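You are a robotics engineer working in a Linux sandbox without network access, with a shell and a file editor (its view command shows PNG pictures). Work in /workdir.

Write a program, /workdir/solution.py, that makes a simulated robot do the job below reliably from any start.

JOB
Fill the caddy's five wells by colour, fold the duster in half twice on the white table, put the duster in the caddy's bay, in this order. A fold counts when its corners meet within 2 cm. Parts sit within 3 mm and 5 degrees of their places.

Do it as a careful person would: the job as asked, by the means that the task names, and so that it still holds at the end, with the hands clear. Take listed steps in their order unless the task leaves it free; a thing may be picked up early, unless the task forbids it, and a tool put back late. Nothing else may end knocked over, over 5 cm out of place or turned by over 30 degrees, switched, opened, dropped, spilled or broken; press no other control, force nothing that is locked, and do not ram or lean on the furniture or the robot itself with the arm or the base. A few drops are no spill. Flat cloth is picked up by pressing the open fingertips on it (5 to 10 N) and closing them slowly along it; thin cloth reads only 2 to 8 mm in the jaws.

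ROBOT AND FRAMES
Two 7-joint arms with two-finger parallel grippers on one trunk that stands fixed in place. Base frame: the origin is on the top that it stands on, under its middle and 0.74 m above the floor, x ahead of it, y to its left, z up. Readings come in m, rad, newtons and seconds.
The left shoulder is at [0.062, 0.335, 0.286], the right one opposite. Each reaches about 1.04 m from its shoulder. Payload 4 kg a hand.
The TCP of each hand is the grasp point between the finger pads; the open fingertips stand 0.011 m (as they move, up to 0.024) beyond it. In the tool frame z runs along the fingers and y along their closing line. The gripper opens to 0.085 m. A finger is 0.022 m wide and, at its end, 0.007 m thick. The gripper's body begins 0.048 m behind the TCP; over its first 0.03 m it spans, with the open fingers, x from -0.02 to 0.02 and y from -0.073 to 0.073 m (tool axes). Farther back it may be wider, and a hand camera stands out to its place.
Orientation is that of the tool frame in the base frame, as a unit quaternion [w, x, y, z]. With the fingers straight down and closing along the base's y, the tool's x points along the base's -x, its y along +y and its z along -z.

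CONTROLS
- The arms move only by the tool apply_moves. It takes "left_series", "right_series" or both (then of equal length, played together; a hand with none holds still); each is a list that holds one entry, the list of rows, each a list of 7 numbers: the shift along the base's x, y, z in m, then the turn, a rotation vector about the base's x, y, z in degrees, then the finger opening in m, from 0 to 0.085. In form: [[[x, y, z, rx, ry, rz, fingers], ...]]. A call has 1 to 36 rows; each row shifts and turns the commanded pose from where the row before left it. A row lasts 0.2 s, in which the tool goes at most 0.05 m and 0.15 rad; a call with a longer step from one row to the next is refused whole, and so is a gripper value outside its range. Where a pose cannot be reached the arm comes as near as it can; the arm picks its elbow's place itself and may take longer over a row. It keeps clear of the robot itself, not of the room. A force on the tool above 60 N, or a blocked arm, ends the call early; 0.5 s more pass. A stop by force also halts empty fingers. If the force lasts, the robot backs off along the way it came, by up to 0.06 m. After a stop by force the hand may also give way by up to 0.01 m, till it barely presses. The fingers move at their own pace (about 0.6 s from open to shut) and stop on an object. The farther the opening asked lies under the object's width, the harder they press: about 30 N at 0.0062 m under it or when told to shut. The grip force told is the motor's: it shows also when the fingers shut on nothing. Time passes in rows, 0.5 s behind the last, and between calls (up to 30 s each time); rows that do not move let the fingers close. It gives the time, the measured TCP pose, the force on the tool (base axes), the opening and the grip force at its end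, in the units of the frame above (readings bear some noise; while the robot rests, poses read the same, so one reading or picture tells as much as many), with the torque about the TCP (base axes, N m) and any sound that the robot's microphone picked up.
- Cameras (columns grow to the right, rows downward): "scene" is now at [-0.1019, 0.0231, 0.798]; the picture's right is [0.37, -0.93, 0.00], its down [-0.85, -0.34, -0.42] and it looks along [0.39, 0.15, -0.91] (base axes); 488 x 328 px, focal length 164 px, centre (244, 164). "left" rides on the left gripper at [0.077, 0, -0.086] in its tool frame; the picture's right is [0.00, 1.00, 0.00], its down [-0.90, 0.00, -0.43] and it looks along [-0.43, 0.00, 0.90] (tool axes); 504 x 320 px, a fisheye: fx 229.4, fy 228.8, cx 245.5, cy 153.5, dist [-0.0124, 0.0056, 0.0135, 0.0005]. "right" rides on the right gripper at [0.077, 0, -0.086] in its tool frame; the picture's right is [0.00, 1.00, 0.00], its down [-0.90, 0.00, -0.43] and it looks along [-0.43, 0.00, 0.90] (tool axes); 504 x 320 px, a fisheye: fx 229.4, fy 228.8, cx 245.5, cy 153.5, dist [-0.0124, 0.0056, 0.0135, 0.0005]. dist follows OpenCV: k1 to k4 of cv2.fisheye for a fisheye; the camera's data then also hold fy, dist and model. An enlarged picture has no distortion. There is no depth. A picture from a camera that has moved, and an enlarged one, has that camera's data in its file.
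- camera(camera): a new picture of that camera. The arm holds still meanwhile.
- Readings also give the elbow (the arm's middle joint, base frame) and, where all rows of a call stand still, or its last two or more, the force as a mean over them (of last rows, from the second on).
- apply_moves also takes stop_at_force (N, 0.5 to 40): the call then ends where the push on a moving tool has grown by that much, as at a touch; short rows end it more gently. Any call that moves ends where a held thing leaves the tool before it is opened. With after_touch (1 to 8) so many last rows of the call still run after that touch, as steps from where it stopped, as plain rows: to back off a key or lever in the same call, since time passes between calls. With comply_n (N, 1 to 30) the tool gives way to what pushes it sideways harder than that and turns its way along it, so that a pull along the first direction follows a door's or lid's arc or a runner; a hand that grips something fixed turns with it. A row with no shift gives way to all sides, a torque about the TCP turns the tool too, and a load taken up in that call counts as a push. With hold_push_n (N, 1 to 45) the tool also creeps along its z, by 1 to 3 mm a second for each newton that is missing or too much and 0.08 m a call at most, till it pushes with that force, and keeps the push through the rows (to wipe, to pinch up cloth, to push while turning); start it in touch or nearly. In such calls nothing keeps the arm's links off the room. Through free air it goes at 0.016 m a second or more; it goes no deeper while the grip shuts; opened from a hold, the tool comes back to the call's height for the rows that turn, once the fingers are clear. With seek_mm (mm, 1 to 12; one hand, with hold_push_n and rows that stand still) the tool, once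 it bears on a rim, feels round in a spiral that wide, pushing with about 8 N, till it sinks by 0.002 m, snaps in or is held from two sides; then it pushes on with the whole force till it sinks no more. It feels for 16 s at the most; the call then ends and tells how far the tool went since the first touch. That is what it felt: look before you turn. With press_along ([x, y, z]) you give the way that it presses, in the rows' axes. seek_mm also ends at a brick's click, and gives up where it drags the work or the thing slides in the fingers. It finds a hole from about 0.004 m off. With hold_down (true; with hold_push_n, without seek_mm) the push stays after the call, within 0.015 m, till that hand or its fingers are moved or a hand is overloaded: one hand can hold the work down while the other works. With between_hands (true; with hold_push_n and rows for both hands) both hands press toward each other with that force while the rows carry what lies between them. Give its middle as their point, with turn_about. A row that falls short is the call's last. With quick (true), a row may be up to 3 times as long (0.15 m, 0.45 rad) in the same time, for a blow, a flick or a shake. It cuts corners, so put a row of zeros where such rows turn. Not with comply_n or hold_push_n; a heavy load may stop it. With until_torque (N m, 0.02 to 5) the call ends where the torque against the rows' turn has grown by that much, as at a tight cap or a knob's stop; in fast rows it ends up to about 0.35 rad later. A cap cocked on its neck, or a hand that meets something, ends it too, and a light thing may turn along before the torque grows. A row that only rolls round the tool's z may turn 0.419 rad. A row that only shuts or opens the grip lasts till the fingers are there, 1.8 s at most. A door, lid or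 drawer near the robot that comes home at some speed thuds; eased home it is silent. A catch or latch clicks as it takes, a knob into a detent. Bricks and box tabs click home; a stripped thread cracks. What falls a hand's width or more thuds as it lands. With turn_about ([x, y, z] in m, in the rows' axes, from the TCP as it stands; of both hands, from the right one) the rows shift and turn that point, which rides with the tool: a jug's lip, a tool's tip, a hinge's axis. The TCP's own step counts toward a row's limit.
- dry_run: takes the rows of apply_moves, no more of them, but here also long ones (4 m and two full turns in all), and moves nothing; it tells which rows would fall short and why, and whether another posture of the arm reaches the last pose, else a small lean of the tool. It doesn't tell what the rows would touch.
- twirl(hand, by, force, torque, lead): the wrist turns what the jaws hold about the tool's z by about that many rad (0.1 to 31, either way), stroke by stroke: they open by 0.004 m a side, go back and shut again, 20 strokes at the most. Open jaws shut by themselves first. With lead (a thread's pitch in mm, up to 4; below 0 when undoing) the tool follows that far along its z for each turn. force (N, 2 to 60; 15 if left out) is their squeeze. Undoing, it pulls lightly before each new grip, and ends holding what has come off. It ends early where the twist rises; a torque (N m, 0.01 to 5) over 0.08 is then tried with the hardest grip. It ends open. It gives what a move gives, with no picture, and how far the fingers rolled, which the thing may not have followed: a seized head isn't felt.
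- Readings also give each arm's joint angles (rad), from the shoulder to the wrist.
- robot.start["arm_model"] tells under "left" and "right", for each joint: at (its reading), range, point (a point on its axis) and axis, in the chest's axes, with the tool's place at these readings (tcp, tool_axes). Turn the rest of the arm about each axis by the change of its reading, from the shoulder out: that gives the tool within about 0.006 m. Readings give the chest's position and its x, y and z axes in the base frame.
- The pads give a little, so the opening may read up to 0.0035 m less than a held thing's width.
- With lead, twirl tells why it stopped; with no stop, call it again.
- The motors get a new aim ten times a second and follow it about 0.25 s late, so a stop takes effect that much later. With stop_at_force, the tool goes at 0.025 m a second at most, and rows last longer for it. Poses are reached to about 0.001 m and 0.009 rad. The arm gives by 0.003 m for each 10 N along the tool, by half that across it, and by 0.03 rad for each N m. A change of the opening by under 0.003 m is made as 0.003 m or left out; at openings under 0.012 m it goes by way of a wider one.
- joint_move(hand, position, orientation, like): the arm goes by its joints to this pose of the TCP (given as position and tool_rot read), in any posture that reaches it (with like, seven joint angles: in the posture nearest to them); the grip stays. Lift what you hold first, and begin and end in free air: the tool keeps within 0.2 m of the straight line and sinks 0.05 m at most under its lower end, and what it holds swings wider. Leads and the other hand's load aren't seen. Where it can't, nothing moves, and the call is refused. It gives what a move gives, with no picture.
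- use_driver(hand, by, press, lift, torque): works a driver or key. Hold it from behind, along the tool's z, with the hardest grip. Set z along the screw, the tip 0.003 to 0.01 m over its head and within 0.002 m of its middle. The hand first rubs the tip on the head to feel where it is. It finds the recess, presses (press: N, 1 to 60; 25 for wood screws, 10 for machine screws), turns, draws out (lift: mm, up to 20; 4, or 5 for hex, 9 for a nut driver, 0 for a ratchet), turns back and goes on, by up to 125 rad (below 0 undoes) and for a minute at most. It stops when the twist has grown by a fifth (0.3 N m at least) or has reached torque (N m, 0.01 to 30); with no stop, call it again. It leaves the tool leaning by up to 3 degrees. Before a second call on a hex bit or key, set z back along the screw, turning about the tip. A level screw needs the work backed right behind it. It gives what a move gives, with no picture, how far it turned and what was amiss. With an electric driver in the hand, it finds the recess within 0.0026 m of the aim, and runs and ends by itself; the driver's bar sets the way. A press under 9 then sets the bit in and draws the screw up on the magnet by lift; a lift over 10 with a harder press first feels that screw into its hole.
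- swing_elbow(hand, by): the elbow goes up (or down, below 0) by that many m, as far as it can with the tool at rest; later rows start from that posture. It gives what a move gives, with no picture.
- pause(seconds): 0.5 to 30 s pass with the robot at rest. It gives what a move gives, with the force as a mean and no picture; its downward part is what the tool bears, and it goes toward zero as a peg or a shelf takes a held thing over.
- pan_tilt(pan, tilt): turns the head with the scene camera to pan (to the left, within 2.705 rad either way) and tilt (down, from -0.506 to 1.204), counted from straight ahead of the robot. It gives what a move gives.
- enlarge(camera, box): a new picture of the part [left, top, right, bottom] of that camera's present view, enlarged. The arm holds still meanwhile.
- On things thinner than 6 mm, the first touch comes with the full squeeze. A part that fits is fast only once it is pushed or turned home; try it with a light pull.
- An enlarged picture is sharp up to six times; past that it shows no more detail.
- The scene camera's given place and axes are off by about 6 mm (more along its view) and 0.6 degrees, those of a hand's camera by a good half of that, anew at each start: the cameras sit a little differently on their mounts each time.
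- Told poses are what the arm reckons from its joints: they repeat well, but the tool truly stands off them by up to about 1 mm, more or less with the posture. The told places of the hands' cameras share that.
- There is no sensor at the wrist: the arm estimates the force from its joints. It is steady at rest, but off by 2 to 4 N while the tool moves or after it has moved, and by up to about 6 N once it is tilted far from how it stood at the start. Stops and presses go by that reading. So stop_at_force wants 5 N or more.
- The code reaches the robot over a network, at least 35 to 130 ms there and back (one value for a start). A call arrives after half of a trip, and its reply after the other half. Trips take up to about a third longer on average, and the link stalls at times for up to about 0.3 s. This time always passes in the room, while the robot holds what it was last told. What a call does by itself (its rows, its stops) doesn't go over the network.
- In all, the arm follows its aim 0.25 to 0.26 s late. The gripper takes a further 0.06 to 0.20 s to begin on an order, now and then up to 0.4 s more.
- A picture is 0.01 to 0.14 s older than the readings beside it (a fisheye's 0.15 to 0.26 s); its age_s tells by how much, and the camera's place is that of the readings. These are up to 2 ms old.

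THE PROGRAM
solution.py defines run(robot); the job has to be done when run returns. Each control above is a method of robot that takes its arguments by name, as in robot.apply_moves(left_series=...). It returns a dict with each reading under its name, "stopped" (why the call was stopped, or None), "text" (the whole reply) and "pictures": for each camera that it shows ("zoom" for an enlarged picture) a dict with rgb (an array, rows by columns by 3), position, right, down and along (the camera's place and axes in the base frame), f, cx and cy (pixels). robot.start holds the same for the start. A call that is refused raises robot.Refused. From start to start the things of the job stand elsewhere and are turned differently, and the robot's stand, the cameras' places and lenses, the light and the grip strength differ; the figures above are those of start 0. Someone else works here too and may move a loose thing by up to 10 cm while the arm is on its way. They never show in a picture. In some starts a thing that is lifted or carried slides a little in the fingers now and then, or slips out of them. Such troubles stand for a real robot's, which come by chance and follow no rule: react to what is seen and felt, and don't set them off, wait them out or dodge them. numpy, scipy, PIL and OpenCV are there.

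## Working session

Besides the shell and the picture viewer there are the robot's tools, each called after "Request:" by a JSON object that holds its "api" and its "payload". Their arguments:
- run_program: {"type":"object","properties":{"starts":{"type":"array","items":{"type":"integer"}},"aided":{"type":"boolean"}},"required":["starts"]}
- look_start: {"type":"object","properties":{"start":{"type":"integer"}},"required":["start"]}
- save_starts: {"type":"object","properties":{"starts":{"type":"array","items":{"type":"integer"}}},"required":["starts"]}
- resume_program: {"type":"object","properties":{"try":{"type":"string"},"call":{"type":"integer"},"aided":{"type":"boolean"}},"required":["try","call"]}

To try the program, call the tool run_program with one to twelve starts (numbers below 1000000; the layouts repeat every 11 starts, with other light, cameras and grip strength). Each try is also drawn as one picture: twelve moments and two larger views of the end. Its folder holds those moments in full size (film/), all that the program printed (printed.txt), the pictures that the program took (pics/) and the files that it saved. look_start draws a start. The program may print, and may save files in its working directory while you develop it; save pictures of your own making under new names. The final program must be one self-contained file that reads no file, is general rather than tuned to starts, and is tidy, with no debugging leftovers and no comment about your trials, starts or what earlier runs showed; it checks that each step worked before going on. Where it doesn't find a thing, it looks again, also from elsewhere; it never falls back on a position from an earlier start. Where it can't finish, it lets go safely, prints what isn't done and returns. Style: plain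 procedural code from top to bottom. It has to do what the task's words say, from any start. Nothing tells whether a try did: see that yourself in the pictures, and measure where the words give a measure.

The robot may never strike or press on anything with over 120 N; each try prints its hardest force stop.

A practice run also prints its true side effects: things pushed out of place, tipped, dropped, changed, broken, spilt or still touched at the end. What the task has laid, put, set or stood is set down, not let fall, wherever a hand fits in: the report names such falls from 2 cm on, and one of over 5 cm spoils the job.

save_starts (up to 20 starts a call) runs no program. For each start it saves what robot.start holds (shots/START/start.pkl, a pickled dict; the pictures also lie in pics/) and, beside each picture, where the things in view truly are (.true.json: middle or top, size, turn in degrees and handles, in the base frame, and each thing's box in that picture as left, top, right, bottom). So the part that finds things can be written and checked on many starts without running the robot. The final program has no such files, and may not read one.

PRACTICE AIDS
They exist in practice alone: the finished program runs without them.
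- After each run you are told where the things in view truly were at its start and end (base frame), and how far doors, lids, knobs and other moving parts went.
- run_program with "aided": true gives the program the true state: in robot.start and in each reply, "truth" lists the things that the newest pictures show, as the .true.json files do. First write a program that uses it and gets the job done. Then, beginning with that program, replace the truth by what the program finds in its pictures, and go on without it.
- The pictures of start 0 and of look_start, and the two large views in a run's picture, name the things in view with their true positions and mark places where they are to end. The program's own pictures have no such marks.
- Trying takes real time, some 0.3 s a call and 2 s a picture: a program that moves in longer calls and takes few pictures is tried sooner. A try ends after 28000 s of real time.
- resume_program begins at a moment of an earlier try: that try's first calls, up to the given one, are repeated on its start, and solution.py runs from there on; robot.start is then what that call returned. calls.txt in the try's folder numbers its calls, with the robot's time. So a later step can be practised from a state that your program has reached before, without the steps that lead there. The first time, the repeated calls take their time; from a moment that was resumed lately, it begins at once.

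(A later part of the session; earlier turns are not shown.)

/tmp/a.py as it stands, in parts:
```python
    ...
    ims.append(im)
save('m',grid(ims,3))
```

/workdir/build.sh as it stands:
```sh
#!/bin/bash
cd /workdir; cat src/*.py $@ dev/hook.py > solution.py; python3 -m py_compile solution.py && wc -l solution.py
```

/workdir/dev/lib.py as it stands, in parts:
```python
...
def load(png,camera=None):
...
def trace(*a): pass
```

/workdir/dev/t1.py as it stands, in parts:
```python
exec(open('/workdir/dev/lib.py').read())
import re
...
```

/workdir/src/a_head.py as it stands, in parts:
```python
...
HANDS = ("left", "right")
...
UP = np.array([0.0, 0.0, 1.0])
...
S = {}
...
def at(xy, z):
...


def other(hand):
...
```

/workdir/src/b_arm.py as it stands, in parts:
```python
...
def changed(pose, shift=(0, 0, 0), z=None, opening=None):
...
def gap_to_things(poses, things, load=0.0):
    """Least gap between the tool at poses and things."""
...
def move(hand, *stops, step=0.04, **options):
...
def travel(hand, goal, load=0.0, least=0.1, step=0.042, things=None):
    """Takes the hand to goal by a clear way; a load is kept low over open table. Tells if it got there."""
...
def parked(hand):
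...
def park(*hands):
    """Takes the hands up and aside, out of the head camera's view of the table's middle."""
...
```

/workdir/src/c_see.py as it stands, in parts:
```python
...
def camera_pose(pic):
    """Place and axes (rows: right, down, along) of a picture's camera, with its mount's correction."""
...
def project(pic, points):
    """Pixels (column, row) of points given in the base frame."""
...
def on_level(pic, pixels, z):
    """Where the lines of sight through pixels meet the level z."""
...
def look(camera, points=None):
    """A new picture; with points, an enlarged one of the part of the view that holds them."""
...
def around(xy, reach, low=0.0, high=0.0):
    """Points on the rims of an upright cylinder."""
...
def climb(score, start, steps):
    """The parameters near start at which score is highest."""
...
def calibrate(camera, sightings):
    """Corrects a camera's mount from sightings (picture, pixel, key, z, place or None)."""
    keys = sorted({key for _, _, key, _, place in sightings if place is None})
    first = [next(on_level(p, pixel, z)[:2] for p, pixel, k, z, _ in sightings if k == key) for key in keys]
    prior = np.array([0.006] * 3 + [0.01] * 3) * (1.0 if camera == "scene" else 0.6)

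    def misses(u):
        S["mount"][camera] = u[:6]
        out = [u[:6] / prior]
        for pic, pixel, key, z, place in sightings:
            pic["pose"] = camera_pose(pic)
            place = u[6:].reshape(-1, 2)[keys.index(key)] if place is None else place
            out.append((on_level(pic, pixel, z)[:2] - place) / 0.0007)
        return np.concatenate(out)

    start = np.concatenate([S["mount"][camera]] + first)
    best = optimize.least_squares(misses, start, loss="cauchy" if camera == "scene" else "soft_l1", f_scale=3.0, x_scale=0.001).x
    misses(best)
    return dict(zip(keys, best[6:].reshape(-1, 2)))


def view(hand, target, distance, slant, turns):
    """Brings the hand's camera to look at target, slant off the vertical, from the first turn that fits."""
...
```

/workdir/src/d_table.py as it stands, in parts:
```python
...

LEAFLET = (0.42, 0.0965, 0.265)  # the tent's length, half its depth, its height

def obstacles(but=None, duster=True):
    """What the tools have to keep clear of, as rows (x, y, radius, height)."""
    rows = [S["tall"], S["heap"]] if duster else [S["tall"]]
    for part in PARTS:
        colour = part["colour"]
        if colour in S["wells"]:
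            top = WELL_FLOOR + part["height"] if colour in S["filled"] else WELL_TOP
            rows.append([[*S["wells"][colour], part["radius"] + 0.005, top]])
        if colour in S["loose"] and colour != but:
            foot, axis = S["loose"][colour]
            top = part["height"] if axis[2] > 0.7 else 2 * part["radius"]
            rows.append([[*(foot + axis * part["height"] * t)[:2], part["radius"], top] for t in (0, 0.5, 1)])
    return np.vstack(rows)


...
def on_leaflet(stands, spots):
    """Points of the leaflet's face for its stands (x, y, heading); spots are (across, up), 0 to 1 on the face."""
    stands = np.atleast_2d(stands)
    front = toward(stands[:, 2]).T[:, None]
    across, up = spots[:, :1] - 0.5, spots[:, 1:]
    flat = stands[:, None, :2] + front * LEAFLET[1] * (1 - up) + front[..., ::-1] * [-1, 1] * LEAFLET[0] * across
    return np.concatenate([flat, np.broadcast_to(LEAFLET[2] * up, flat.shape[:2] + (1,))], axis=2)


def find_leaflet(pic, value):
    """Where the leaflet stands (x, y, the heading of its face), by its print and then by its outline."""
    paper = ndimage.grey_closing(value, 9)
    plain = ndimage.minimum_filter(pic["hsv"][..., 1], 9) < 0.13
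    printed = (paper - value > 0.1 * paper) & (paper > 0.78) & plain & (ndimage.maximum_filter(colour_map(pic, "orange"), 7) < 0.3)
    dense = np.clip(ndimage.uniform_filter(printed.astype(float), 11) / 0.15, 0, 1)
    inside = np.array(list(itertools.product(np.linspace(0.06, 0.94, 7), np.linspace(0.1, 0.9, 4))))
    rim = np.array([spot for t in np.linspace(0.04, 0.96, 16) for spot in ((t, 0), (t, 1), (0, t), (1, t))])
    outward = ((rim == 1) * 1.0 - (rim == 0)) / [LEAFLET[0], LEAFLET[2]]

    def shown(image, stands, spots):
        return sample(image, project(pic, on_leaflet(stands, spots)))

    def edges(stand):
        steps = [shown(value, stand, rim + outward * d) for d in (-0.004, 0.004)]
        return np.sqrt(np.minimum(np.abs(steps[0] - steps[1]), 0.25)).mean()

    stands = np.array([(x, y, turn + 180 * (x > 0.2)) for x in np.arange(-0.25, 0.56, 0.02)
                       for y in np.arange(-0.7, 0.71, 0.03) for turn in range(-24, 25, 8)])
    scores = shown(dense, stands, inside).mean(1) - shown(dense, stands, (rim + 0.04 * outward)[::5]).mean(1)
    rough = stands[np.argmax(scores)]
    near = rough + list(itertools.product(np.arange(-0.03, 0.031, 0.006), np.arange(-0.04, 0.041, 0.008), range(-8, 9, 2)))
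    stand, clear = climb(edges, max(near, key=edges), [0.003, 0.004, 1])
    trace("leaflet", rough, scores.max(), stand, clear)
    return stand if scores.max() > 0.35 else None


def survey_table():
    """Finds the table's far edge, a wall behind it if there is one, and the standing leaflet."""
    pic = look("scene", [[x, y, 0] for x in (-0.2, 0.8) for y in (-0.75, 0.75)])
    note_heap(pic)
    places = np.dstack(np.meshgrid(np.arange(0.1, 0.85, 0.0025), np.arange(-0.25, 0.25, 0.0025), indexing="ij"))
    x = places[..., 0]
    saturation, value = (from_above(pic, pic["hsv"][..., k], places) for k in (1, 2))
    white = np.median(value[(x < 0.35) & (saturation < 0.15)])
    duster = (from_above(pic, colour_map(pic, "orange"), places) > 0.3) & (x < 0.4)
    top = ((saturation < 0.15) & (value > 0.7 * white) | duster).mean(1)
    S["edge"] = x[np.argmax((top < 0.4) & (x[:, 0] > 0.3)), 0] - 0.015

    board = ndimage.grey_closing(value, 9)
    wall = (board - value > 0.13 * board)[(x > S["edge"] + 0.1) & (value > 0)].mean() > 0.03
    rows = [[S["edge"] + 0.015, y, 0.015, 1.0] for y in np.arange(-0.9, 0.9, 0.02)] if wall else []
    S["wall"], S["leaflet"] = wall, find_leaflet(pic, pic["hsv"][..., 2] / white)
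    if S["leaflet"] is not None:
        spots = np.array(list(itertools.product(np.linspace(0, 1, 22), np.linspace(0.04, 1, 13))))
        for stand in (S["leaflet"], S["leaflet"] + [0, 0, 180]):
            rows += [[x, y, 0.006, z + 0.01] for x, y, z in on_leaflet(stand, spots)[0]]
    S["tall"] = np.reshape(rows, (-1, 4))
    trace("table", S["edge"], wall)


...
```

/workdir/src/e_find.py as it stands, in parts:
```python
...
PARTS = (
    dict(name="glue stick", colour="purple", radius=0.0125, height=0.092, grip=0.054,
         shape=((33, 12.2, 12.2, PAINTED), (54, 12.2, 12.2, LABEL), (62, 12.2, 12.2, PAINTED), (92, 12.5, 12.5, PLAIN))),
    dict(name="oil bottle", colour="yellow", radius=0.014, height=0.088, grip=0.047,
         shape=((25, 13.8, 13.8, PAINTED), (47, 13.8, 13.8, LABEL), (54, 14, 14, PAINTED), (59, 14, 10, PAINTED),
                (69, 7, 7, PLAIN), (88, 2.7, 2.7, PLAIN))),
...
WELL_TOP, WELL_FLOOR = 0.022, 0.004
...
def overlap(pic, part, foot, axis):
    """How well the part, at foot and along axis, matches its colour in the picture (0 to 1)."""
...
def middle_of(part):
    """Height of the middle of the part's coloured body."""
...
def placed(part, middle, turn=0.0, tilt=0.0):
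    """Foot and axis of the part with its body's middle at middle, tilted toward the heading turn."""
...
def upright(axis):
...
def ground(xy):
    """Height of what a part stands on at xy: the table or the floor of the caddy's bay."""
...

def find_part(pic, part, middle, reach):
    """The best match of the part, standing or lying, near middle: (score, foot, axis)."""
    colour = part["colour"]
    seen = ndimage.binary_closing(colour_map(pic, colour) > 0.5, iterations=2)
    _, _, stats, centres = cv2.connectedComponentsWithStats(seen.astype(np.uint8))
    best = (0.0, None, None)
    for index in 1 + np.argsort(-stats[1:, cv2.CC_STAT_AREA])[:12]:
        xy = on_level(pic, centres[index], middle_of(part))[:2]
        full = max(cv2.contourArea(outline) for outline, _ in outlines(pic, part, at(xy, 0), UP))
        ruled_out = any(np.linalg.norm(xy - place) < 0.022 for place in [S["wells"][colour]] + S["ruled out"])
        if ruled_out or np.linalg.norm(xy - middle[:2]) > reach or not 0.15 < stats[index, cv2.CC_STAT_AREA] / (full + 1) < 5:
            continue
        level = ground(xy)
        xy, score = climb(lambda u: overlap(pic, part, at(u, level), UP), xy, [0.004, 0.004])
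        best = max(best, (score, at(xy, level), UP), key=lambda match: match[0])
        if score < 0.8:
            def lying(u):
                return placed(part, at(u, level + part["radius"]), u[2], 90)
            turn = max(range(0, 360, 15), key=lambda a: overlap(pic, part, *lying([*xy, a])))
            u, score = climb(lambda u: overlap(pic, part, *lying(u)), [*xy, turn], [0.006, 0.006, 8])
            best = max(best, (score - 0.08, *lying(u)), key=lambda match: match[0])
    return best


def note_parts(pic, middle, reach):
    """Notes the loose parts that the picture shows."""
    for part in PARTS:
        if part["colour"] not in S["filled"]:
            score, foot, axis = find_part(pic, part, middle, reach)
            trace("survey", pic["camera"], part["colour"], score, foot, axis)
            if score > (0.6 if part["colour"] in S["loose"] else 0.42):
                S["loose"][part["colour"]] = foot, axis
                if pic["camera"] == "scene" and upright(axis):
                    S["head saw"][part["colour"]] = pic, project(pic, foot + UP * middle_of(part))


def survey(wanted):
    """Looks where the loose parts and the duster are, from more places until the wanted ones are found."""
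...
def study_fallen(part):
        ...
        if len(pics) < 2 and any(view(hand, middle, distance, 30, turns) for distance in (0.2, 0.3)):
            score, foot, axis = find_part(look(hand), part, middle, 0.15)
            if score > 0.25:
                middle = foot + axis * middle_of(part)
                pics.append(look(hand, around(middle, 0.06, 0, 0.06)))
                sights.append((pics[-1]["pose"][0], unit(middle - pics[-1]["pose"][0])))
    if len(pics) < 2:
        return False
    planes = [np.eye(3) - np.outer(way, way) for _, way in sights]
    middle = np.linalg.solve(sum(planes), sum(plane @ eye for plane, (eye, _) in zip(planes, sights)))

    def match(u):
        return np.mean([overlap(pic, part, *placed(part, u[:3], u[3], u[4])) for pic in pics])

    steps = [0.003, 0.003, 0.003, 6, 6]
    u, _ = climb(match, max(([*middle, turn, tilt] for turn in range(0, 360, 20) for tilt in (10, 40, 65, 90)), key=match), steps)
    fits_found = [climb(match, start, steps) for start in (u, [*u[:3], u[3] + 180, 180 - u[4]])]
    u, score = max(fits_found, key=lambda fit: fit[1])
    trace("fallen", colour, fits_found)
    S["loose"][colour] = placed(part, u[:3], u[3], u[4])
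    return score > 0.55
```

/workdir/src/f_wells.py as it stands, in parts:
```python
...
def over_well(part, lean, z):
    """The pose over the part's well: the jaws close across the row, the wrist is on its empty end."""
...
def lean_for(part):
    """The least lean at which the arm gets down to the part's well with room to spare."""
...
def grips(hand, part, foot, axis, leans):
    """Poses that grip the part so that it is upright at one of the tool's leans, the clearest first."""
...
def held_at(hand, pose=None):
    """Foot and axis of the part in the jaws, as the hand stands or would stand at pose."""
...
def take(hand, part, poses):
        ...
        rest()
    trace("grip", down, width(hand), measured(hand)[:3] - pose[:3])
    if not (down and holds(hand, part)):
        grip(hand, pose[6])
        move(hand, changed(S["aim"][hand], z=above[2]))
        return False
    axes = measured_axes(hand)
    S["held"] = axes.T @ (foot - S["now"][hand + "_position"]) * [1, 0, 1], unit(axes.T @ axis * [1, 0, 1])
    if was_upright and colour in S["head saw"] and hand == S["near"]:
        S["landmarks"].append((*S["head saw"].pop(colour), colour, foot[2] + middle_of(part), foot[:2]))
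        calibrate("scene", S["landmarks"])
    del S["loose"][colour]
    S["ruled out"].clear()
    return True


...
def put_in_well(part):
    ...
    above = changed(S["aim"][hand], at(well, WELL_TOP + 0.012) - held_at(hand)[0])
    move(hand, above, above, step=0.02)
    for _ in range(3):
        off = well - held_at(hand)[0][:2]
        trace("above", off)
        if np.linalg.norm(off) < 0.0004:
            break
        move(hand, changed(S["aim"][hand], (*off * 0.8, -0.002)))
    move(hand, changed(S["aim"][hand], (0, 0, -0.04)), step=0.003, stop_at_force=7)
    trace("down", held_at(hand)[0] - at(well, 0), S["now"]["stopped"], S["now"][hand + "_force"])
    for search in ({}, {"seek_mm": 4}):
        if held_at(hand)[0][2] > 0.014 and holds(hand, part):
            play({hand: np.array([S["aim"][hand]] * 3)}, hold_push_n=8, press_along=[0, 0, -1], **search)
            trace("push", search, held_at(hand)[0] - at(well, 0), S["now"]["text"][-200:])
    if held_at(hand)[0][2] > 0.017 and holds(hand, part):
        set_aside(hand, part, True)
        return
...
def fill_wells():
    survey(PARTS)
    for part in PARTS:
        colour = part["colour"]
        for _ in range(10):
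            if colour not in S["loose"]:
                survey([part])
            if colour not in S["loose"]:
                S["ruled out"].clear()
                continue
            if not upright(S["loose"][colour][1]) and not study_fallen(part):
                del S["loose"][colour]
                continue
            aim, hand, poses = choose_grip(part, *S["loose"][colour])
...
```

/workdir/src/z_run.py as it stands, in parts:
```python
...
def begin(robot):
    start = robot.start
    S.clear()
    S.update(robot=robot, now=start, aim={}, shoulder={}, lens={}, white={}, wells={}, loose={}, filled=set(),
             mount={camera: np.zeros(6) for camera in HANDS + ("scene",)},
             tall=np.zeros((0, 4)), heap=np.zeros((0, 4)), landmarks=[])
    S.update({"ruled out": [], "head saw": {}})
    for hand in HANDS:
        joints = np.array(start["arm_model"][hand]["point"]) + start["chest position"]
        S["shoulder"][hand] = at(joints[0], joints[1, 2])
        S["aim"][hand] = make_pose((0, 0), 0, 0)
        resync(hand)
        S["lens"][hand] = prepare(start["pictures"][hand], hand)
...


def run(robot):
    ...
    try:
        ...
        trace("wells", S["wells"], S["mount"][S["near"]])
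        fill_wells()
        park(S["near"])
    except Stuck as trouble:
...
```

View /workdir/pics/m.png

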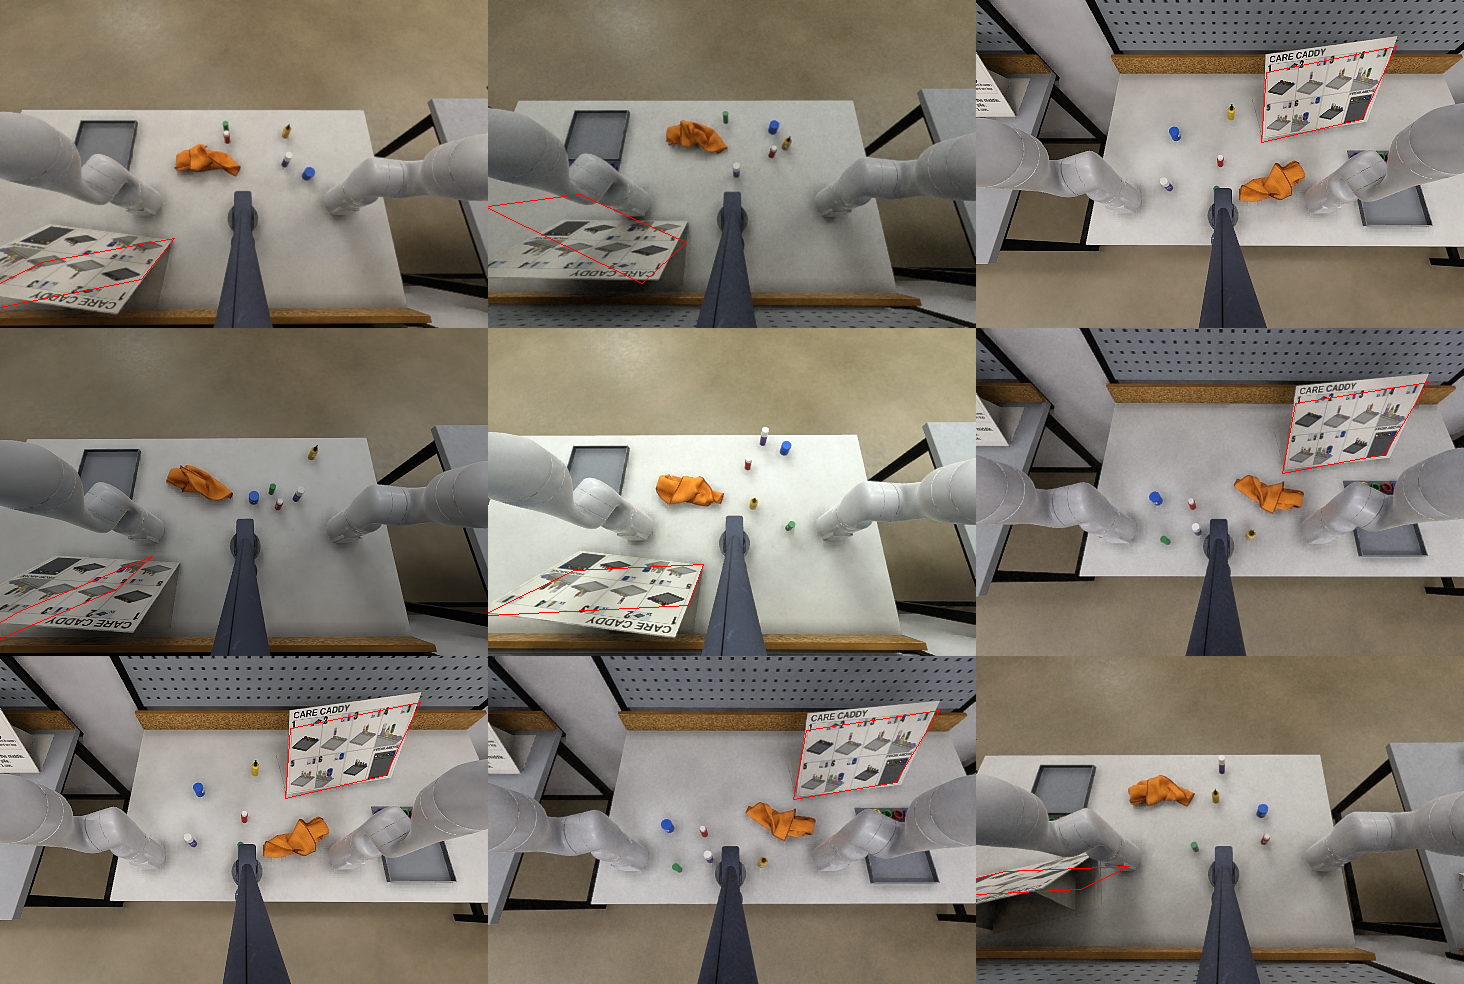

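```bash
cd /workdir && python3 - <<'E'
def sub(f,a,b,c=1):
    s=open(f).read(); assert a in s,(f,a); open(f,'w').write(s.replace(a,b,c))
f='src/d_table.py'
sub(f,"LEAFLET = (0.42, 0.0965, 0.265)  # the tent's length, half its depth, its height","LEAFLET = (0.42, 0.134, 0.265)  # the length of its sloping face, how far back the top edge is, and how high")
sub(f,"front * LEAFLET[1] * (1 - up) + front","front * LEAFLET[1] * (0.5 - up) + front")
sub(f,"range(-24, 25, 8)","range(-56, 57, 8)")
sub(f,'''        for stand in (S["leaflet"], S["leaflet"] + [0, 0, 180]):
            rows += [[x, y, 0.006, z + 0.01] for x, y, z in on_leaflet(stand, spots)[0]]
''','''        spots = np.vstack([spots, [(t, up) for t in np.linspace(0, 1, 22) for up in (1.2, 1.4)]])
        rows += [[x, y, 0.006, min(z + 0.01, 0.275)] for x, y, z in on_leaflet(S["leaflet"], spots)[0]]
''')
E
sed -i "s/^save('m'/ims.append(cv2.imread('shots\/9\/pics\/000_scene.png')[:,:,::-1]); del ims[6:8]\nsave('m'/" /tmp/a.py; python3 /tmp/a.py | paste - - - -; head -12 runs/008_start9/log.txt | cut -c1-200
```

```text
runs/009_start0	leaflet [ -0.11   0.41 -16.  ] 0.6424400702634036 [-0.108  0.447 -7.182] 0.2913958728313446	table 0.4275000000000003 False	0.3
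runs/009_start1	leaflet [-0.07  0.35  0.  ] 0.6180333816807904 [-0.088  0.365 -0.019] 0.35537511110305786	table 0.47250000000000036 False	0.2
runs/009_start2	leaflet [  0.39  -0.34 188.  ] 0.8650642351448428 [  0.424  -0.358 191.979] 0.42244017124176025	table 0.6125000000000005 True	0.2
runs/009_start3	leaflet [-0.09  0.41 -8.  ] 0.6372819941845254 [-0.109  0.418 -1.03 ] 0.29473239183425903	table 0.4225000000000003 False	0.2
runs/009_start5	leaflet [-0.09  0.32 -8.  ] 0.6057091909910168 [-0.118  0.316 -5.92 ] 0.3512994349002838	table 0.4400000000000003 False	0.2
runs/009_start8	leaflet [  0.37  -0.43 188.  ] 0.854377643356761 [  0.394  -0.446 187.808] 0.4060194790363312	table 0.5950000000000004 True	0.2
runs/008_start2	leaflet [  0.39  -0.34 188.  ] 0.8650642351448428 [  0.423  -0.358 191.977] 0.4222334027290344	table 0.6125000000000005 True	0.3
runs/008_start8	leaflet [  0.37  -0.43 188.  ] 0.8526784626540839 [  0.394  -0.446 187.639] 0.41110724210739136	table 0.5975000000000004 True	0.2
runs/008_start9	leaflet [-0.01  0.56  0.  ] 0.44762117374629184 [-0.005  0.52  -8.816] 0.17735236883163452	table 0.4825000000000004 False	0.3
[9 14s] table 0.4975 False 0.0 [1180.]
[10 14s] wells {'purple': array([0.1829, 0.5387]), 'yellow': array([0.1842, 0.5818]), 'green': array([0.1827, 0.622 ]), 'red': array([0.1824, 0.6621]), 'blue': array([0.1821, 0.707 ])}
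[23 29s] wells {'purple': array([0.1858, 0.5365]), 'yellow': array([0.1857, 0.5793]), 'green': array([0.1856, 0.6209]), 'red': array([0.1857, 0.6607]), 'blue': array([0.1855, 0.7064])} [ 0.0022  0.001
[24 29s] survey purple 0.6667 [ 0.4137 -0.0049  0.    ] [0. 0. 1.]
[24 29s] survey yellow 0.6487 [0.2845 0.0187 0.    ] [0. 0. 1.]
[24 29s] survey green 0.3458 [0.09   0.0873 0.    ] [0. 0. 1.]
[24 29s] survey red 0.5374 [ 0.1187 -0.1549  0.    ] [0. 0. 1.]
[24 29s] survey blue 0.8258 [ 0.2272 -0.1515  0.    ] [0. 0. 1.]
[28 36s] pic glue stick [0.407 0.006 0.   ]
[32 39s] pic glue stick [0.407 0.006 0.   ]
[36 43s] pic oil bottle [0.279 0.029 0.   ]
[40 45s] pic oil bottle [0.279 0.029 0.   ]
```

View /workdir/pics/m.png

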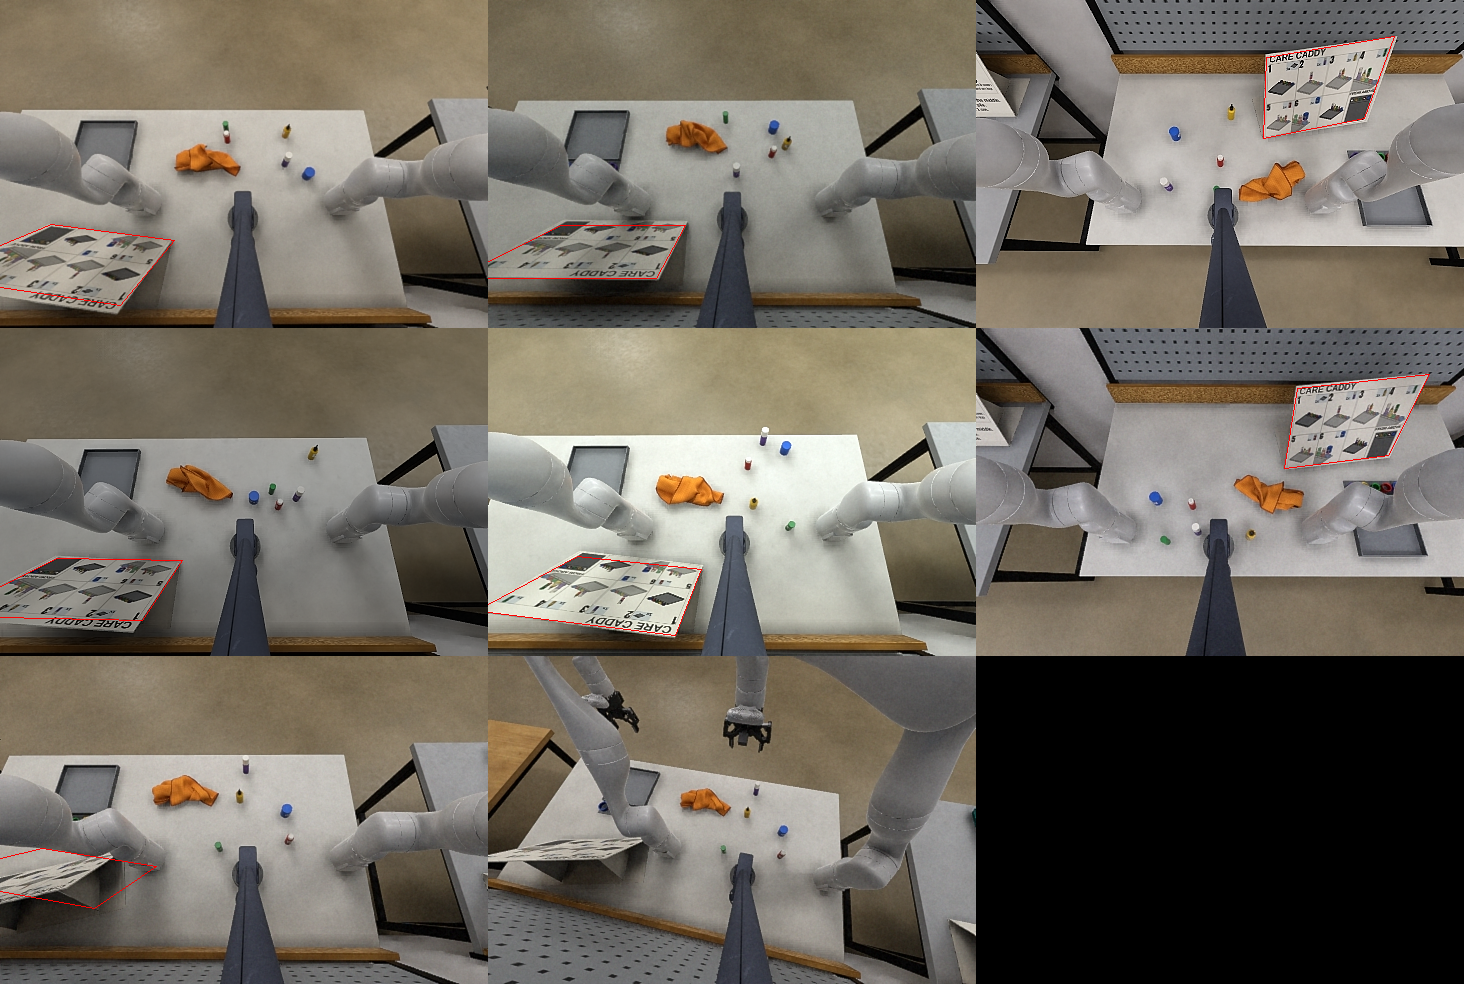

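```bash
cd /workdir && python3 - <<'E'
def sub(f,a,b,c=1):
    s=open(f).read(); assert a in s,(f,a); open(f,'w').write(s.replace(a,b,c))
f='src/d_table.py'
sub(f,'''def survey_table():
    """Finds the table's far edge, a wall behind it if there is one, and the standing leaflet."""
    pic = look("scene", [[x, y, 0] for x in (-0.2, 0.8) for y in (-0.75, 0.75)])
''','''def survey_table(pic):
    """Finds the table's far edge, a wall behind it if there is one, and the standing leaflet."""
    pic["pose"] = camera_pose(pic)
''')
sub(f,"(x[:, 0] > 0.3)), 0] - 0.015","(x[:, 0] > 0.3)), 0] - 0.005")
sub(f,"np.linspace(0.04, 1, 13)","np.linspace(-0.04, 1, 14)")
sub(f,"rows += [[x, y, 0.006, min(z + 0.01, 0.275)]","rows += [[x, y, 0.006, min(z + 0.02, 0.275)]")
f='src/e_find.py'
sub(f,'''        xy, score = climb(lambda u: overlap(pic, part, at(u, level), UP), xy, [0.004, 0.004])
        best = max(best, (score, at(xy, level), UP), key=lambda match: match[0])
        if score < 0.8:
            def lying(u):
                return placed(part, at(u, level + part["radius"]), u[2], 90)
            turn = max(range(0, 360, 15), key=lambda a: overlap(pic, part, *lying([*xy, a])))
            u, score = climb(lambda u: overlap(pic, part, *lying(u)), [*xy, turn], [0.006, 0.006, 8])
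            best = max(best, (score - 0.08, *lying(u)), key=lambda match: match[0])
    return best
''','''        xy, score = climb(lambda u: overlap(pic, part, at(u, level), UP), xy, [0.004, 0.004])
        best = max(best, (score, at(xy, level), UP), key=lambda match: match[0])
        if score < 0.8:
            u, score = fit_lying([pic], part, on_level(pic, centres[index], level + part["radius"]))
            best = max(best, (score - 0.08, *placed(part, u[:3], u[3], 90)), key=lambda match: match[0])
    return best
''')
sub(f,'''def find_part(''','''def fit_lying(pics, part, middle):
    """The best match of the part lying flat at middle's height: (x, y, z, heading of its top) and the score."""
    def match(u):
        return np.mean([overlap(pic, part, *placed(part, at(u, middle[2]), u[2], 90)) for pic in pics])

    turn = max(range(0, 180, 15), key=lambda a: match([*middle[:2], a]))
    u, score = max((climb(match, [*middle[:2], a], [0.005, 0.005, 8]) for a in (turn, turn + 180)), key=lambda fit: fit[1])
    return [*u[:2], middle[2], u[2]], score


def find_part(''')
s=open(f).read()
i=s.index('    planes = [np.eye(3)'); 
s=s[:i]+'''    planes = [np.eye(3) - np.outer(way, way) for _, way in sights]
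    crossing = np.linalg.solve(sum(planes), sum(plane @ eye for plane, (eye, _) in zip(planes, sights)))

    def match(u):
        return np.mean([overlap(pic, part, *placed(part, u[:3], u[3], u[4])) for pic in pics])

    flat, score = fit_lying(pics, part, at(middle, ground(middle) + part["radius"]))
    matches = [([*flat, 90], score + 0.03)]
    if score < 0.88:
        for tilt in (5, 35, 65, 90):
            turn = max(range(0, 360, 20), key=lambda a: match([*crossing, a, tilt]))
            for start in ([*crossing, turn, tilt], [*crossing, turn + 180, 180 - max(tilt, 70)]):
                matches.append(climb(match, start, [0.005, 0.005, 0.005, 8, 8]))
    u, score = max(matches, key=lambda fit: fit[1])
    trace("fallen", colour, matches[0], u, score)
    S["loose"][colour] = placed(part, u[:3], u[3], u[4])
    return score > 0.55


def calibrate_on_parts():
    """Corrects the other two cameras by the standing parts, as the near hand's camera measures them."""
    middle = at(np.mean([foot for foot, _ in S["loose"].values()], axis=0), 0)
    places = {}
    for camera in (S["near"], "scene", other(S["near"])):
        if camera == "scene":
            park(*HANDS)
        elif not any(view(camera, middle, distance, 15, (0, 30, -30, 60, -60)) for distance in (0.38, 0.3, 0.45)):
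            continue
        sightings = []
        for part in PARTS:
            colour = part["colour"]
            if colour in S["loose"] and (camera == S["near"] or colour in places):
                foot = S["loose"][colour][0]
                pic = look(camera, around(foot, 0.06, 0, 0.07))
                score, foot, axis = find_part(pic, part, foot, 0.04)
                trace("landmark", camera, colour, score, foot)
                if score > 0.7 and upright(axis) and camera == S["near"]:
                    places[colour], S["loose"][colour] = foot[:2], (foot, axis)
                elif score > 0.7 and upright(axis):
                    sightings.append((pic, project(pic, foot + UP * middle_of(part)), colour, middle_of(part), places[colour]))
        if sightings:
            calibrate(camera, sightings)
            trace("mount", camera, S["mount"][camera])


'''
s=s.replace('''                if pic["camera"] == "scene" and upright(axis):
                    S["head saw"][part["colour"]] = pic, project(pic, foot + UP * middle_of(part))
''','')
open(f,'w').write(s)
f='src/f_wells.py'
sub(f,'''    if was_upright and colour in S["head saw"] and hand == S["near"]:
        S["landmarks"].append((*S["head saw"].pop(colour), colour, foot[2] + middle_of(part), foot[:2]))
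        calibrate("scene", S["landmarks"])
''','')
sub(f,'''    survey(PARTS)
    for part''','''    for part''')
sub(f,'''    move(hand, changed(S["aim"][hand], (0, 0, -0.04)), step=0.003, stop_at_force=7)''','''    move(hand, changed(S["aim"][hand], (0, 0, WELL_FLOOR - held_at(hand)[0][2])), step=0.003, stop_at_force=7)''')
f='src/z_run.py'
sub(f,''', landmarks=[])
    S.update({"ruled out": [], "head saw": {}})''',''')
    S["ruled out"] = []''')
sub(f,'''        survey_table()
''','''        table = look("scene", [[x, y, 0] for x in (-0.2, 0.8) for y in (-0.75, 0.75)])
        survey_table(table)
''')
sub(f,'''        fill_wells()
''','''        survey(PARTS)
        calibrate_on_parts()
        survey_table(table)
        fill_wells()
''')
sub('src/c_see.py','loss="cauchy" if camera == "scene" else "soft_l1", f_scale=3.0','loss="soft_l1" if keys else "cauchy", f_scale=3.0')
E
cat > /tmp/b.py <<'E'
exec(open('/workdir/dev/lib.py').read())
import time
np.set_printoptions(precision=3,suppress=True,linewidth=200)
in_reach=lambda *a: True
last={}
def play(paths,**k):
    for h,p in paths.items(): last['p']=p; S['aim'][h]=p[-1]
    return True
for s,L in ((2,(0.400,-0.348,190)),(8,(0.385,-0.45,187))):
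    S.update(pickle.load(open(f'runs/009_start{s}/end.pkl','rb')))
    S['wells']={p['colour']:np.array([0.2145,-0.575+d]) for p,d in zip(PARTS,(0.088,0.045,0.0035,-0.0365,-0.082))}
    S['filled']=set();S['loose']={}
    spots = np.array(list(itertools.product(np.linspace(0, 1, 22), np.linspace(-0.04, 1, 14))))
    spots = np.vstack([spots, [(t, up) for t in np.linspace(0, 1, 22) for up in (1.2, 1.4)]])
    S['tall']=np.array([r for r in S['tall'] if r[3]>0.9]+[[x, y, 0.006, min(z + 0.02, 0.275)] for x, y, z in on_leaflet(np.array(L), spots)[0]])
    for part in PARTS[::2]:
        lean=lean_for(part); S['aim']['right']=parked('right')
        g=grips('right',part,np.array([0.2,0.05,0]),UP,[lean])[0]
        S['aim']['right']=changed(g,z=0.08,opening=0); S['now']['right_width']=0.025
        goal=over_well(part,lean,part['grip']+0.062)
        t=time.time();ok=travel('right',goal,load=0.055,least=0.08,step=0.025)
        p=last['p'];print(s,part['colour'],lean,ok,round(time.time()-t,1),len(p),'gap goal',gap_to_things(np.array([goal,changed(goal,z=0.05,opening=0.04)]),S['tall']),'gap',gap_to_things(p,S['tall']),'z',p[::3,2],'x',p[::3,0],'yaw',p[::3,3].round())
E
python3 /tmp/b.py
```

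```text
2 purple 12 True 0.5 25 gap goal 0.09736377845142254 gap 0.032904836186104375 z [0.08  0.08  0.086 0.093 0.128 0.13  0.111 0.087 0.116] x [0.212 0.242 0.26  0.267 0.266 0.262 0.258 0.245 0.214] yaw [-66. -68. -70. -72. -75. -79. -83. -86. -90.]
2 green 12 True 0.5 28 gap goal 0.11151250410734062 gap 0.025205371322285286 z [0.08  0.08  0.098 0.118 0.112 0.13  0.105 0.082 0.099 0.111] x [0.214 0.25  0.27  0.278 0.275 0.265 0.258 0.255 0.242 0.214] yaw [-66. -68. -70. -72. -74. -78. -81. -84. -87. -90.]
2 blue 12 True 0.5 32 gap goal 0.13956462259677163 gap 0.0275960869480006 z [0.08  0.094 0.126 0.157 0.154 0.13  0.103 0.081 0.08  0.092 0.108] x [0.216 0.256 0.282 0.297 0.304 0.304 0.302 0.299 0.288 0.265 0.23 ] yaw [-66. -68. -69. -71. -74. -76. -79. -82. -85. -87. -89.]
8 purple 12 True 0.5 26 gap goal 0.06612164960438142 gap 0.026881518333562844 z [0.093 0.14  0.147 0.137 0.127 0.132 0.155 0.13  0.11 ] x [0.213 0.245 0.273 0.285 0.282 0.263 0.241 0.228 0.22 ] yaw [-66. -67. -70. -72. -74. -78. -81. -86. -89.]
8 green 12 True 0.5 29 gap goal 0.07601676630433955 gap 0.03266624106467341 z [0.096 0.146 0.151 0.145 0.121 0.118 0.106 0.08  0.096 0.11 ] x [0.21  0.238 0.264 0.277 0.277 0.269 0.26  0.257 0.248 0.226] yaw [-66. -67. -69. -71. -73. -76. -80. -83. -86. -89.]
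8 blue 12 True 0.5 33 gap goal 0.0855089135038629 gap 0.03807187847009458 z [0.095 0.141 0.146 0.128 0.173 0.178 0.156 0.136 0.11  0.084 0.1  ] x [0.213 0.246 0.278 0.297 0.304 0.304 0.302 0.3   0.291 0.273 0.242] yaw [ -69.  -79.  -92. -105. -115. -124. -128. -125. -117. -107.  -97.]
```

```bash
cd /workdir && ./build.sh
```

```text
1288 solution.py
```

Request:
{"api": "run_program", "payload": {"starts": [2,8,10,4,6,7,9], "aided": true}}

```text
start 2: the program ran to its end; ended at 323 s after 233 calls; force stops 0; side effects: none; picture: runs/010_start2/film.png
truly, at the start (base frame, m): glue stick middle [0.101, 0.189, 0.046], turned -61.0 degrees; oil bottle middle [0.393, -0.032, 0.044], turned 77.0 degrees; nozzle tube middle [0.083, 0.021, 0.031], turned 101.0 degrees; paste bottle middle [0.193, 0.009, 0.035], turned 27.0 degrees; grease pot middle [0.304, 0.18, 0.025], turned 8.0 degrees; duster middle [0.121, -0.193, 0.019], its own corners [[0.087, -0.216, 0.001], [0.179, -0.256, 0.001], [0.076, -0.241, 0.001], [0.1, -0.056, 0.001]], 21% lying open; white table top [0.26, -0.25, 0.0], turned 90.0 degrees; caddy's bay top [0.078, -0.575, 0.004], turned 90.0 degrees; leaflet middle [0.429, -0.343, 0.133], turned -80.0 degrees
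truly, at the end (base frame, m): glue stick middle [0.215, -0.489, 0.05], turned -68.0 degrees; oil bottle middle [0.215, -0.531, 0.048], turned -31.0 degrees; nozzle tube middle [0.215, -0.574, 0.035], turned 0.0 degrees; paste bottle middle [0.215, -0.614, 0.039], turned 11.0 degrees; grease pot middle [0.215, -0.659, 0.029], turned -41.0 degrees; duster middle [0.121, -0.193, 0.019], its own corners [[0.087, -0.216, 0.001], [0.179, -0.256, 0.001], [0.076, -0.241, 0.001], [0.1, -0.056, 0.001]], 21% lying open; white table top [0.26, -0.25, 0.0], turned 90.0 degrees; caddy's bay top [0.078, -0.575, 0.004], turned 90.0 degrees; care caddy middle [0.11, -0.575, 0.011], turned -90.0 degrees; leaflet middle [0.429, -0.343, 0.133], turned -80.0 degrees

start 8: the program ran to its end; ended at 264 s after 189 calls; force stops 0; side effects: none; picture: runs/010_start8/film.png
truly, at the start (base frame, m): glue stick middle [0.052, 0.071, 0.046], turned -71.0 degrees; oil bottle middle [0.038, -0.105, 0.044], turned -138.0 degrees; nozzle tube middle [0.018, 0.173, 0.031], turned 85.0 degrees; paste bottle middle [0.144, 0.093, 0.035], turned 139.0 degrees; grease pot middle [0.166, 0.221, 0.025], turned -125.0 degrees; duster middle [0.181, -0.198, 0.018], its own corners [[0.146, -0.193, 0.001], [0.191, -0.289, 0.001], [0.112, -0.189, 0.016], [0.256, -0.068, 0.001]], 21% lying open; white table top [0.26, -0.25, 0.0], turned 90.0 degrees; caddy's bay top [0.078, -0.575, 0.004], turned 90.0 degrees; leaflet middle [0.414, -0.446, 0.133], turned -83.0 degrees; care caddy middle [0.11, -0.575, 0.011], turned -90.0 degrees
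truly, at the end (base frame, m): glue stick middle [0.214, -0.491, 0.05], turned 138.0 degrees; oil bottle middle [0.214, -0.534, 0.048], turned 126.0 degrees; nozzle tube middle [0.214, -0.577, 0.035], turned 34.0 degrees; paste bottle middle [0.213, -0.616, 0.039], turned 123.0 degrees; grease pot middle [0.213, -0.662, 0.029], turned -145.0 degrees; duster middle [0.181, -0.198, 0.018], its own corners [[0.146, -0.193, 0.001], [0.191, -0.289, 0.001], [0.112, -0.189, 0.016], [0.256, -0.068, 0.001]], 21% lying open; white table top [0.26, -0.25, 0.0], turned 90.0 degrees; caddy's bay top [0.076, -0.577, 0.004], turned 89.0 degrees; leaflet middle [0.414, -0.446, 0.133], turned -83.0 degrees; care caddy middle [0.109, -0.578, 0.011], turned -91.0 degrees

start 10: the program ran to its end; ended at 230 s after 170 calls; force stops 0; side effects: none; picture: runs/010_start10/film.png
truly, at the start (base frame, m): glue stick middle [0.096, 0.21, 0.046], turned -122.0 degrees; oil bottle middle [0.022, 0.089, 0.044], turned -69.0 degrees; nozzle tube middle [0.336, 0.059, 0.031], turned -142.0 degrees; paste bottle middle [0.186, 0.105, 0.035], turned 133.0 degrees; grease pot middle [0.304, -0.061, 0.025], turned -121.0 degrees; duster middle [0.165, -0.214, 0.019], its own corners [[0.135, -0.237, 0.001], [0.222, -0.288, 0.001], [0.116, -0.268, 0.001], [0.118, -0.106, 0.001]], 21% lying open; white table top [0.26, -0.25, 0.0], turned 90.0 degrees; caddy's bay top [0.078, -0.575, 0.004], turned 90.0 degrees; leaflet middle [0.41, -0.47, 0.133], turned -82.0 degrees
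truly, at the end (base frame, m): glue stick middle [0.214, -0.487, 0.05], turned -148.0 degrees; oil bottle middle [0.214, -0.529, 0.048], turned 136.0 degrees; nozzle tube middle [0.215, -0.572, 0.035], turned -152.0 degrees; paste bottle middle [0.215, -0.613, 0.039], turned 119.0 degrees; grease pot middle [0.215, -0.659, 0.029], turned -124.0 degrees; duster middle [0.165, -0.214, 0.019], its own corners [[0.135, -0.237, 0.001], [0.222, -0.288, 0.001], [0.116, -0.268, 0.001], [0.118, -0.106, 0.001]], 21% lying open; white table top [0.26, -0.25, 0.0], turned 90.0 degrees; caddy's bay top [0.078, -0.575, 0.004], turned 90.0 degrees; leaflet middle [0.41, -0.47, 0.133], turned -82.0 degrees; care caddy middle [0.11, -0.575, 0.011], turned -90.0 degrees

start 4: the program ran to its end; ended at 222 s after 165 calls; force stops 0; side effects: none; picture: runs/010_start4/film.png
truly, at the start (base frame, m): glue stick middle [0.225, -0.04, 0.046], turned -166.0 degrees; oil bottle middle [0.364, 0.069, 0.044], turned -101.0 degrees; nozzle tube middle [0.066, -0.2, 0.031], turned 100.0 degrees; paste bottle middle [0.392, -0.232, 0.035], turned -137.0 degrees; grease pot middle [0.186, 0.043, 0.025], turned 23.0 degrees; duster middle [0.295, 0.25, 0.021], its own corners [[0.33, 0.265, 0.001], [0.254, 0.355, 0.001], [0.351, 0.279, 0.001], [0.233, 0.133, 0.001]], 24% lying open; white table top [0.14, 0.25, 0.0], turned -90.0 degrees; caddy's bay top [0.323, 0.575, 0.004], turned -90.0 degrees; care caddy middle [0.29, 0.575, 0.011], turned 90.0 degrees
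truly, at the end (base frame, m): duster middle [0.295, 0.25, 0.021], its own corners [[0.33, 0.265, 0.001], [0.254, 0.355, 0.001], [0.351, 0.279, 0.001], [0.233, 0.133, 0.001]], 24% lying open; white table top [0.14, 0.25, 0.0], turned -90.0 degrees; caddy's bay top [0.325, 0.573, 0.004], turned -90.0 degrees; care caddy middle [0.293, 0.573, 0.011], turned 90.0 degrees

start 6: the program ran to its end; ended at 311 s after 262 calls; force stops 0; side effects: none; picture: runs/010_start6/film.png
truly, at the start (base frame, m): glue stick middle [0.192, -0.19, 0.046], turned -105.0 degrees; oil bottle middle [0.142, -0.022, 0.044], turned 65.0 degrees; nozzle tube middle [0.192, -0.247, 0.031], turned 102.0 degrees; paste bottle middle [0.303, -0.017, 0.035], turned 100.0 degrees; grease pot middle [0.247, -0.221, 0.025], turned -171.0 degrees; duster middle [0.189, 0.199, 0.027], its own corners [[0.253, 0.183, 0.004], [0.197, 0.267, 0.001], [0.245, 0.222, 0.059], [0.17, 0.071, 0.001]], 21% lying open; white table top [0.09, 0.2, 0.0], turned -90.0 degrees; caddy's bay top [0.273, 0.525, 0.004], turned -90.0 degrees; care caddy middle [0.24, 0.525, 0.011], turned 90.0 degrees
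truly, at the end (base frame, m): glue stick middle [0.218, 0.614, 0.017], turned 86.0 degrees; oil bottle middle [0.142, -0.022, 0.044], turned 65.0 degrees; nozzle tube middle [0.192, -0.247, 0.031], turned 102.0 degrees; paste bottle middle [0.303, -0.017, 0.035], turned 100.0 degrees; grease pot middle [0.247, -0.221, 0.025], turned -171.0 degrees; duster middle [0.189, 0.199, 0.027], its own corners [[0.253, 0.183, 0.004], [0.197, 0.267, 0.001], [0.245, 0.222, 0.059], [0.17, 0.071, 0.001]], 21% lying open; white table top [0.09, 0.2, 0.0], turned -90.0 degrees; caddy's bay top [0.265, 0.535, 0.004], turned -95.0 degrees; care caddy middle [0.232, 0.538, 0.011], turned 85.0 degrees; leaflet middle [-0.134, 0.367, 0.133], turned 96.0 degrees
Not done: the glue stick did not get into its well

start 7: the program ran to its end; ended at 256 s after 196 calls; force stops 0; side effects: none; picture: runs/010_start7/film.png
truly, at the start (base frame, m): glue stick middle [0.264, -0.217, 0.046], turned 178.0 degrees; oil bottle middle [0.276, -0.042, 0.044], turned 107.0 degrees; nozzle tube middle [0.12, -0.145, 0.031], turned 101.0 degrees; paste bottle middle [0.344, -0.031, 0.035], turned 20.0 degrees; grease pot middle [0.243, -0.106, 0.025], turned -117.0 degrees; duster middle [0.244, 0.222, 0.019], its own corners [[0.285, 0.235, 0.001], [0.192, 0.279, 0.001], [0.274, 0.278, 0.025], [0.281, 0.085, 0.001]], 21% lying open; white table top [0.09, 0.2, 0.0], turned -90.0 degrees; caddy's bay top [0.273, 0.525, 0.004], turned -90.0 degrees; care caddy middle [0.24, 0.525, 0.011], turned 90.0 degrees
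truly, at the end (base frame, m): glue stick middle [0.135, 0.437, 0.05], turned -81.0 degrees; oil bottle middle [0.135, 0.48, 0.048], turned 167.0 degrees; nozzle tube middle [0.135, 0.521, 0.035], turned -101.0 degrees; paste bottle middle [0.135, 0.561, 0.039], turned 162.0 degrees; grease pot middle [0.134, 0.607, 0.029], turned 124.0 degrees; duster middle [0.244, 0.222, 0.019], its own corners [[0.285, 0.235, 0.001], [0.192, 0.279, 0.001], [0.274, 0.278, 0.025], [0.281, 0.085, 0.001]], 21% lying open; white table top [0.09, 0.2, 0.0], turned -90.0 degrees; caddy's bay top [0.273, 0.525, 0.004], turned -90.0 degrees; care caddy middle [0.24, 0.525, 0.011], turned 90.0 degrees

start 9: the program ran to its end; ended at 544 s after 398 calls; force stops 0; side effects: none; picture: runs/010_start9/film.png
truly, at the start (base frame, m): glue stick middle [0.407, 0.006, 0.046], turned 58.0 degrees; oil bottle middle [0.279, 0.029, 0.044], turned 135.0 degrees; nozzle tube middle [0.089, 0.097, 0.031], turned -44.0 degrees; paste bottle middle [0.116, -0.143, 0.035], turned -83.0 degrees; grease pot middle [0.224, -0.139, 0.025], turned -49.0 degrees; duster middle [0.305, 0.26, 0.019], its own corners [[0.35, 0.271, 0.001], [0.277, 0.361, 0.001], [0.365, 0.286, 0.018], [0.252, 0.136, 0.001]], 22% lying open; white table top [0.14, 0.3, 0.0], turned -90.0 degrees; caddy's bay top [0.323, 0.625, 0.004], turned -90.0 degrees; care caddy middle [0.29, 0.625, 0.011], turned 90.0 degrees
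truly, at the end (base frame, m): glue stick middle [0.231, 0.413, 0.05], turned -171.0 degrees; oil bottle middle [0.226, 0.457, 0.048], turned -80.0 degrees; nozzle tube middle [0.222, 0.5, 0.035], turned 79.0 degrees; paste bottle middle [0.219, 0.538, 0.039], turned 76.0 degrees; duster middle [0.305, 0.26, 0.019], its own corners [[0.35, 0.271, 0.001], [0.277, 0.361, 0.001], [0.365, 0.286, 0.018], [0.252, 0.136, 0.001]], 22% lying open; white table top [0.14, 0.3, 0.0], turned -90.0 degrees; caddy's bay top [0.359, 0.515, 0.004], turned -85.0 degrees; leaflet middle [-0.057, 0.617, 0.133], turned 103.0 degrees; care caddy middle [0.327, 0.512, 0.011], turned 95.0 degrees
```

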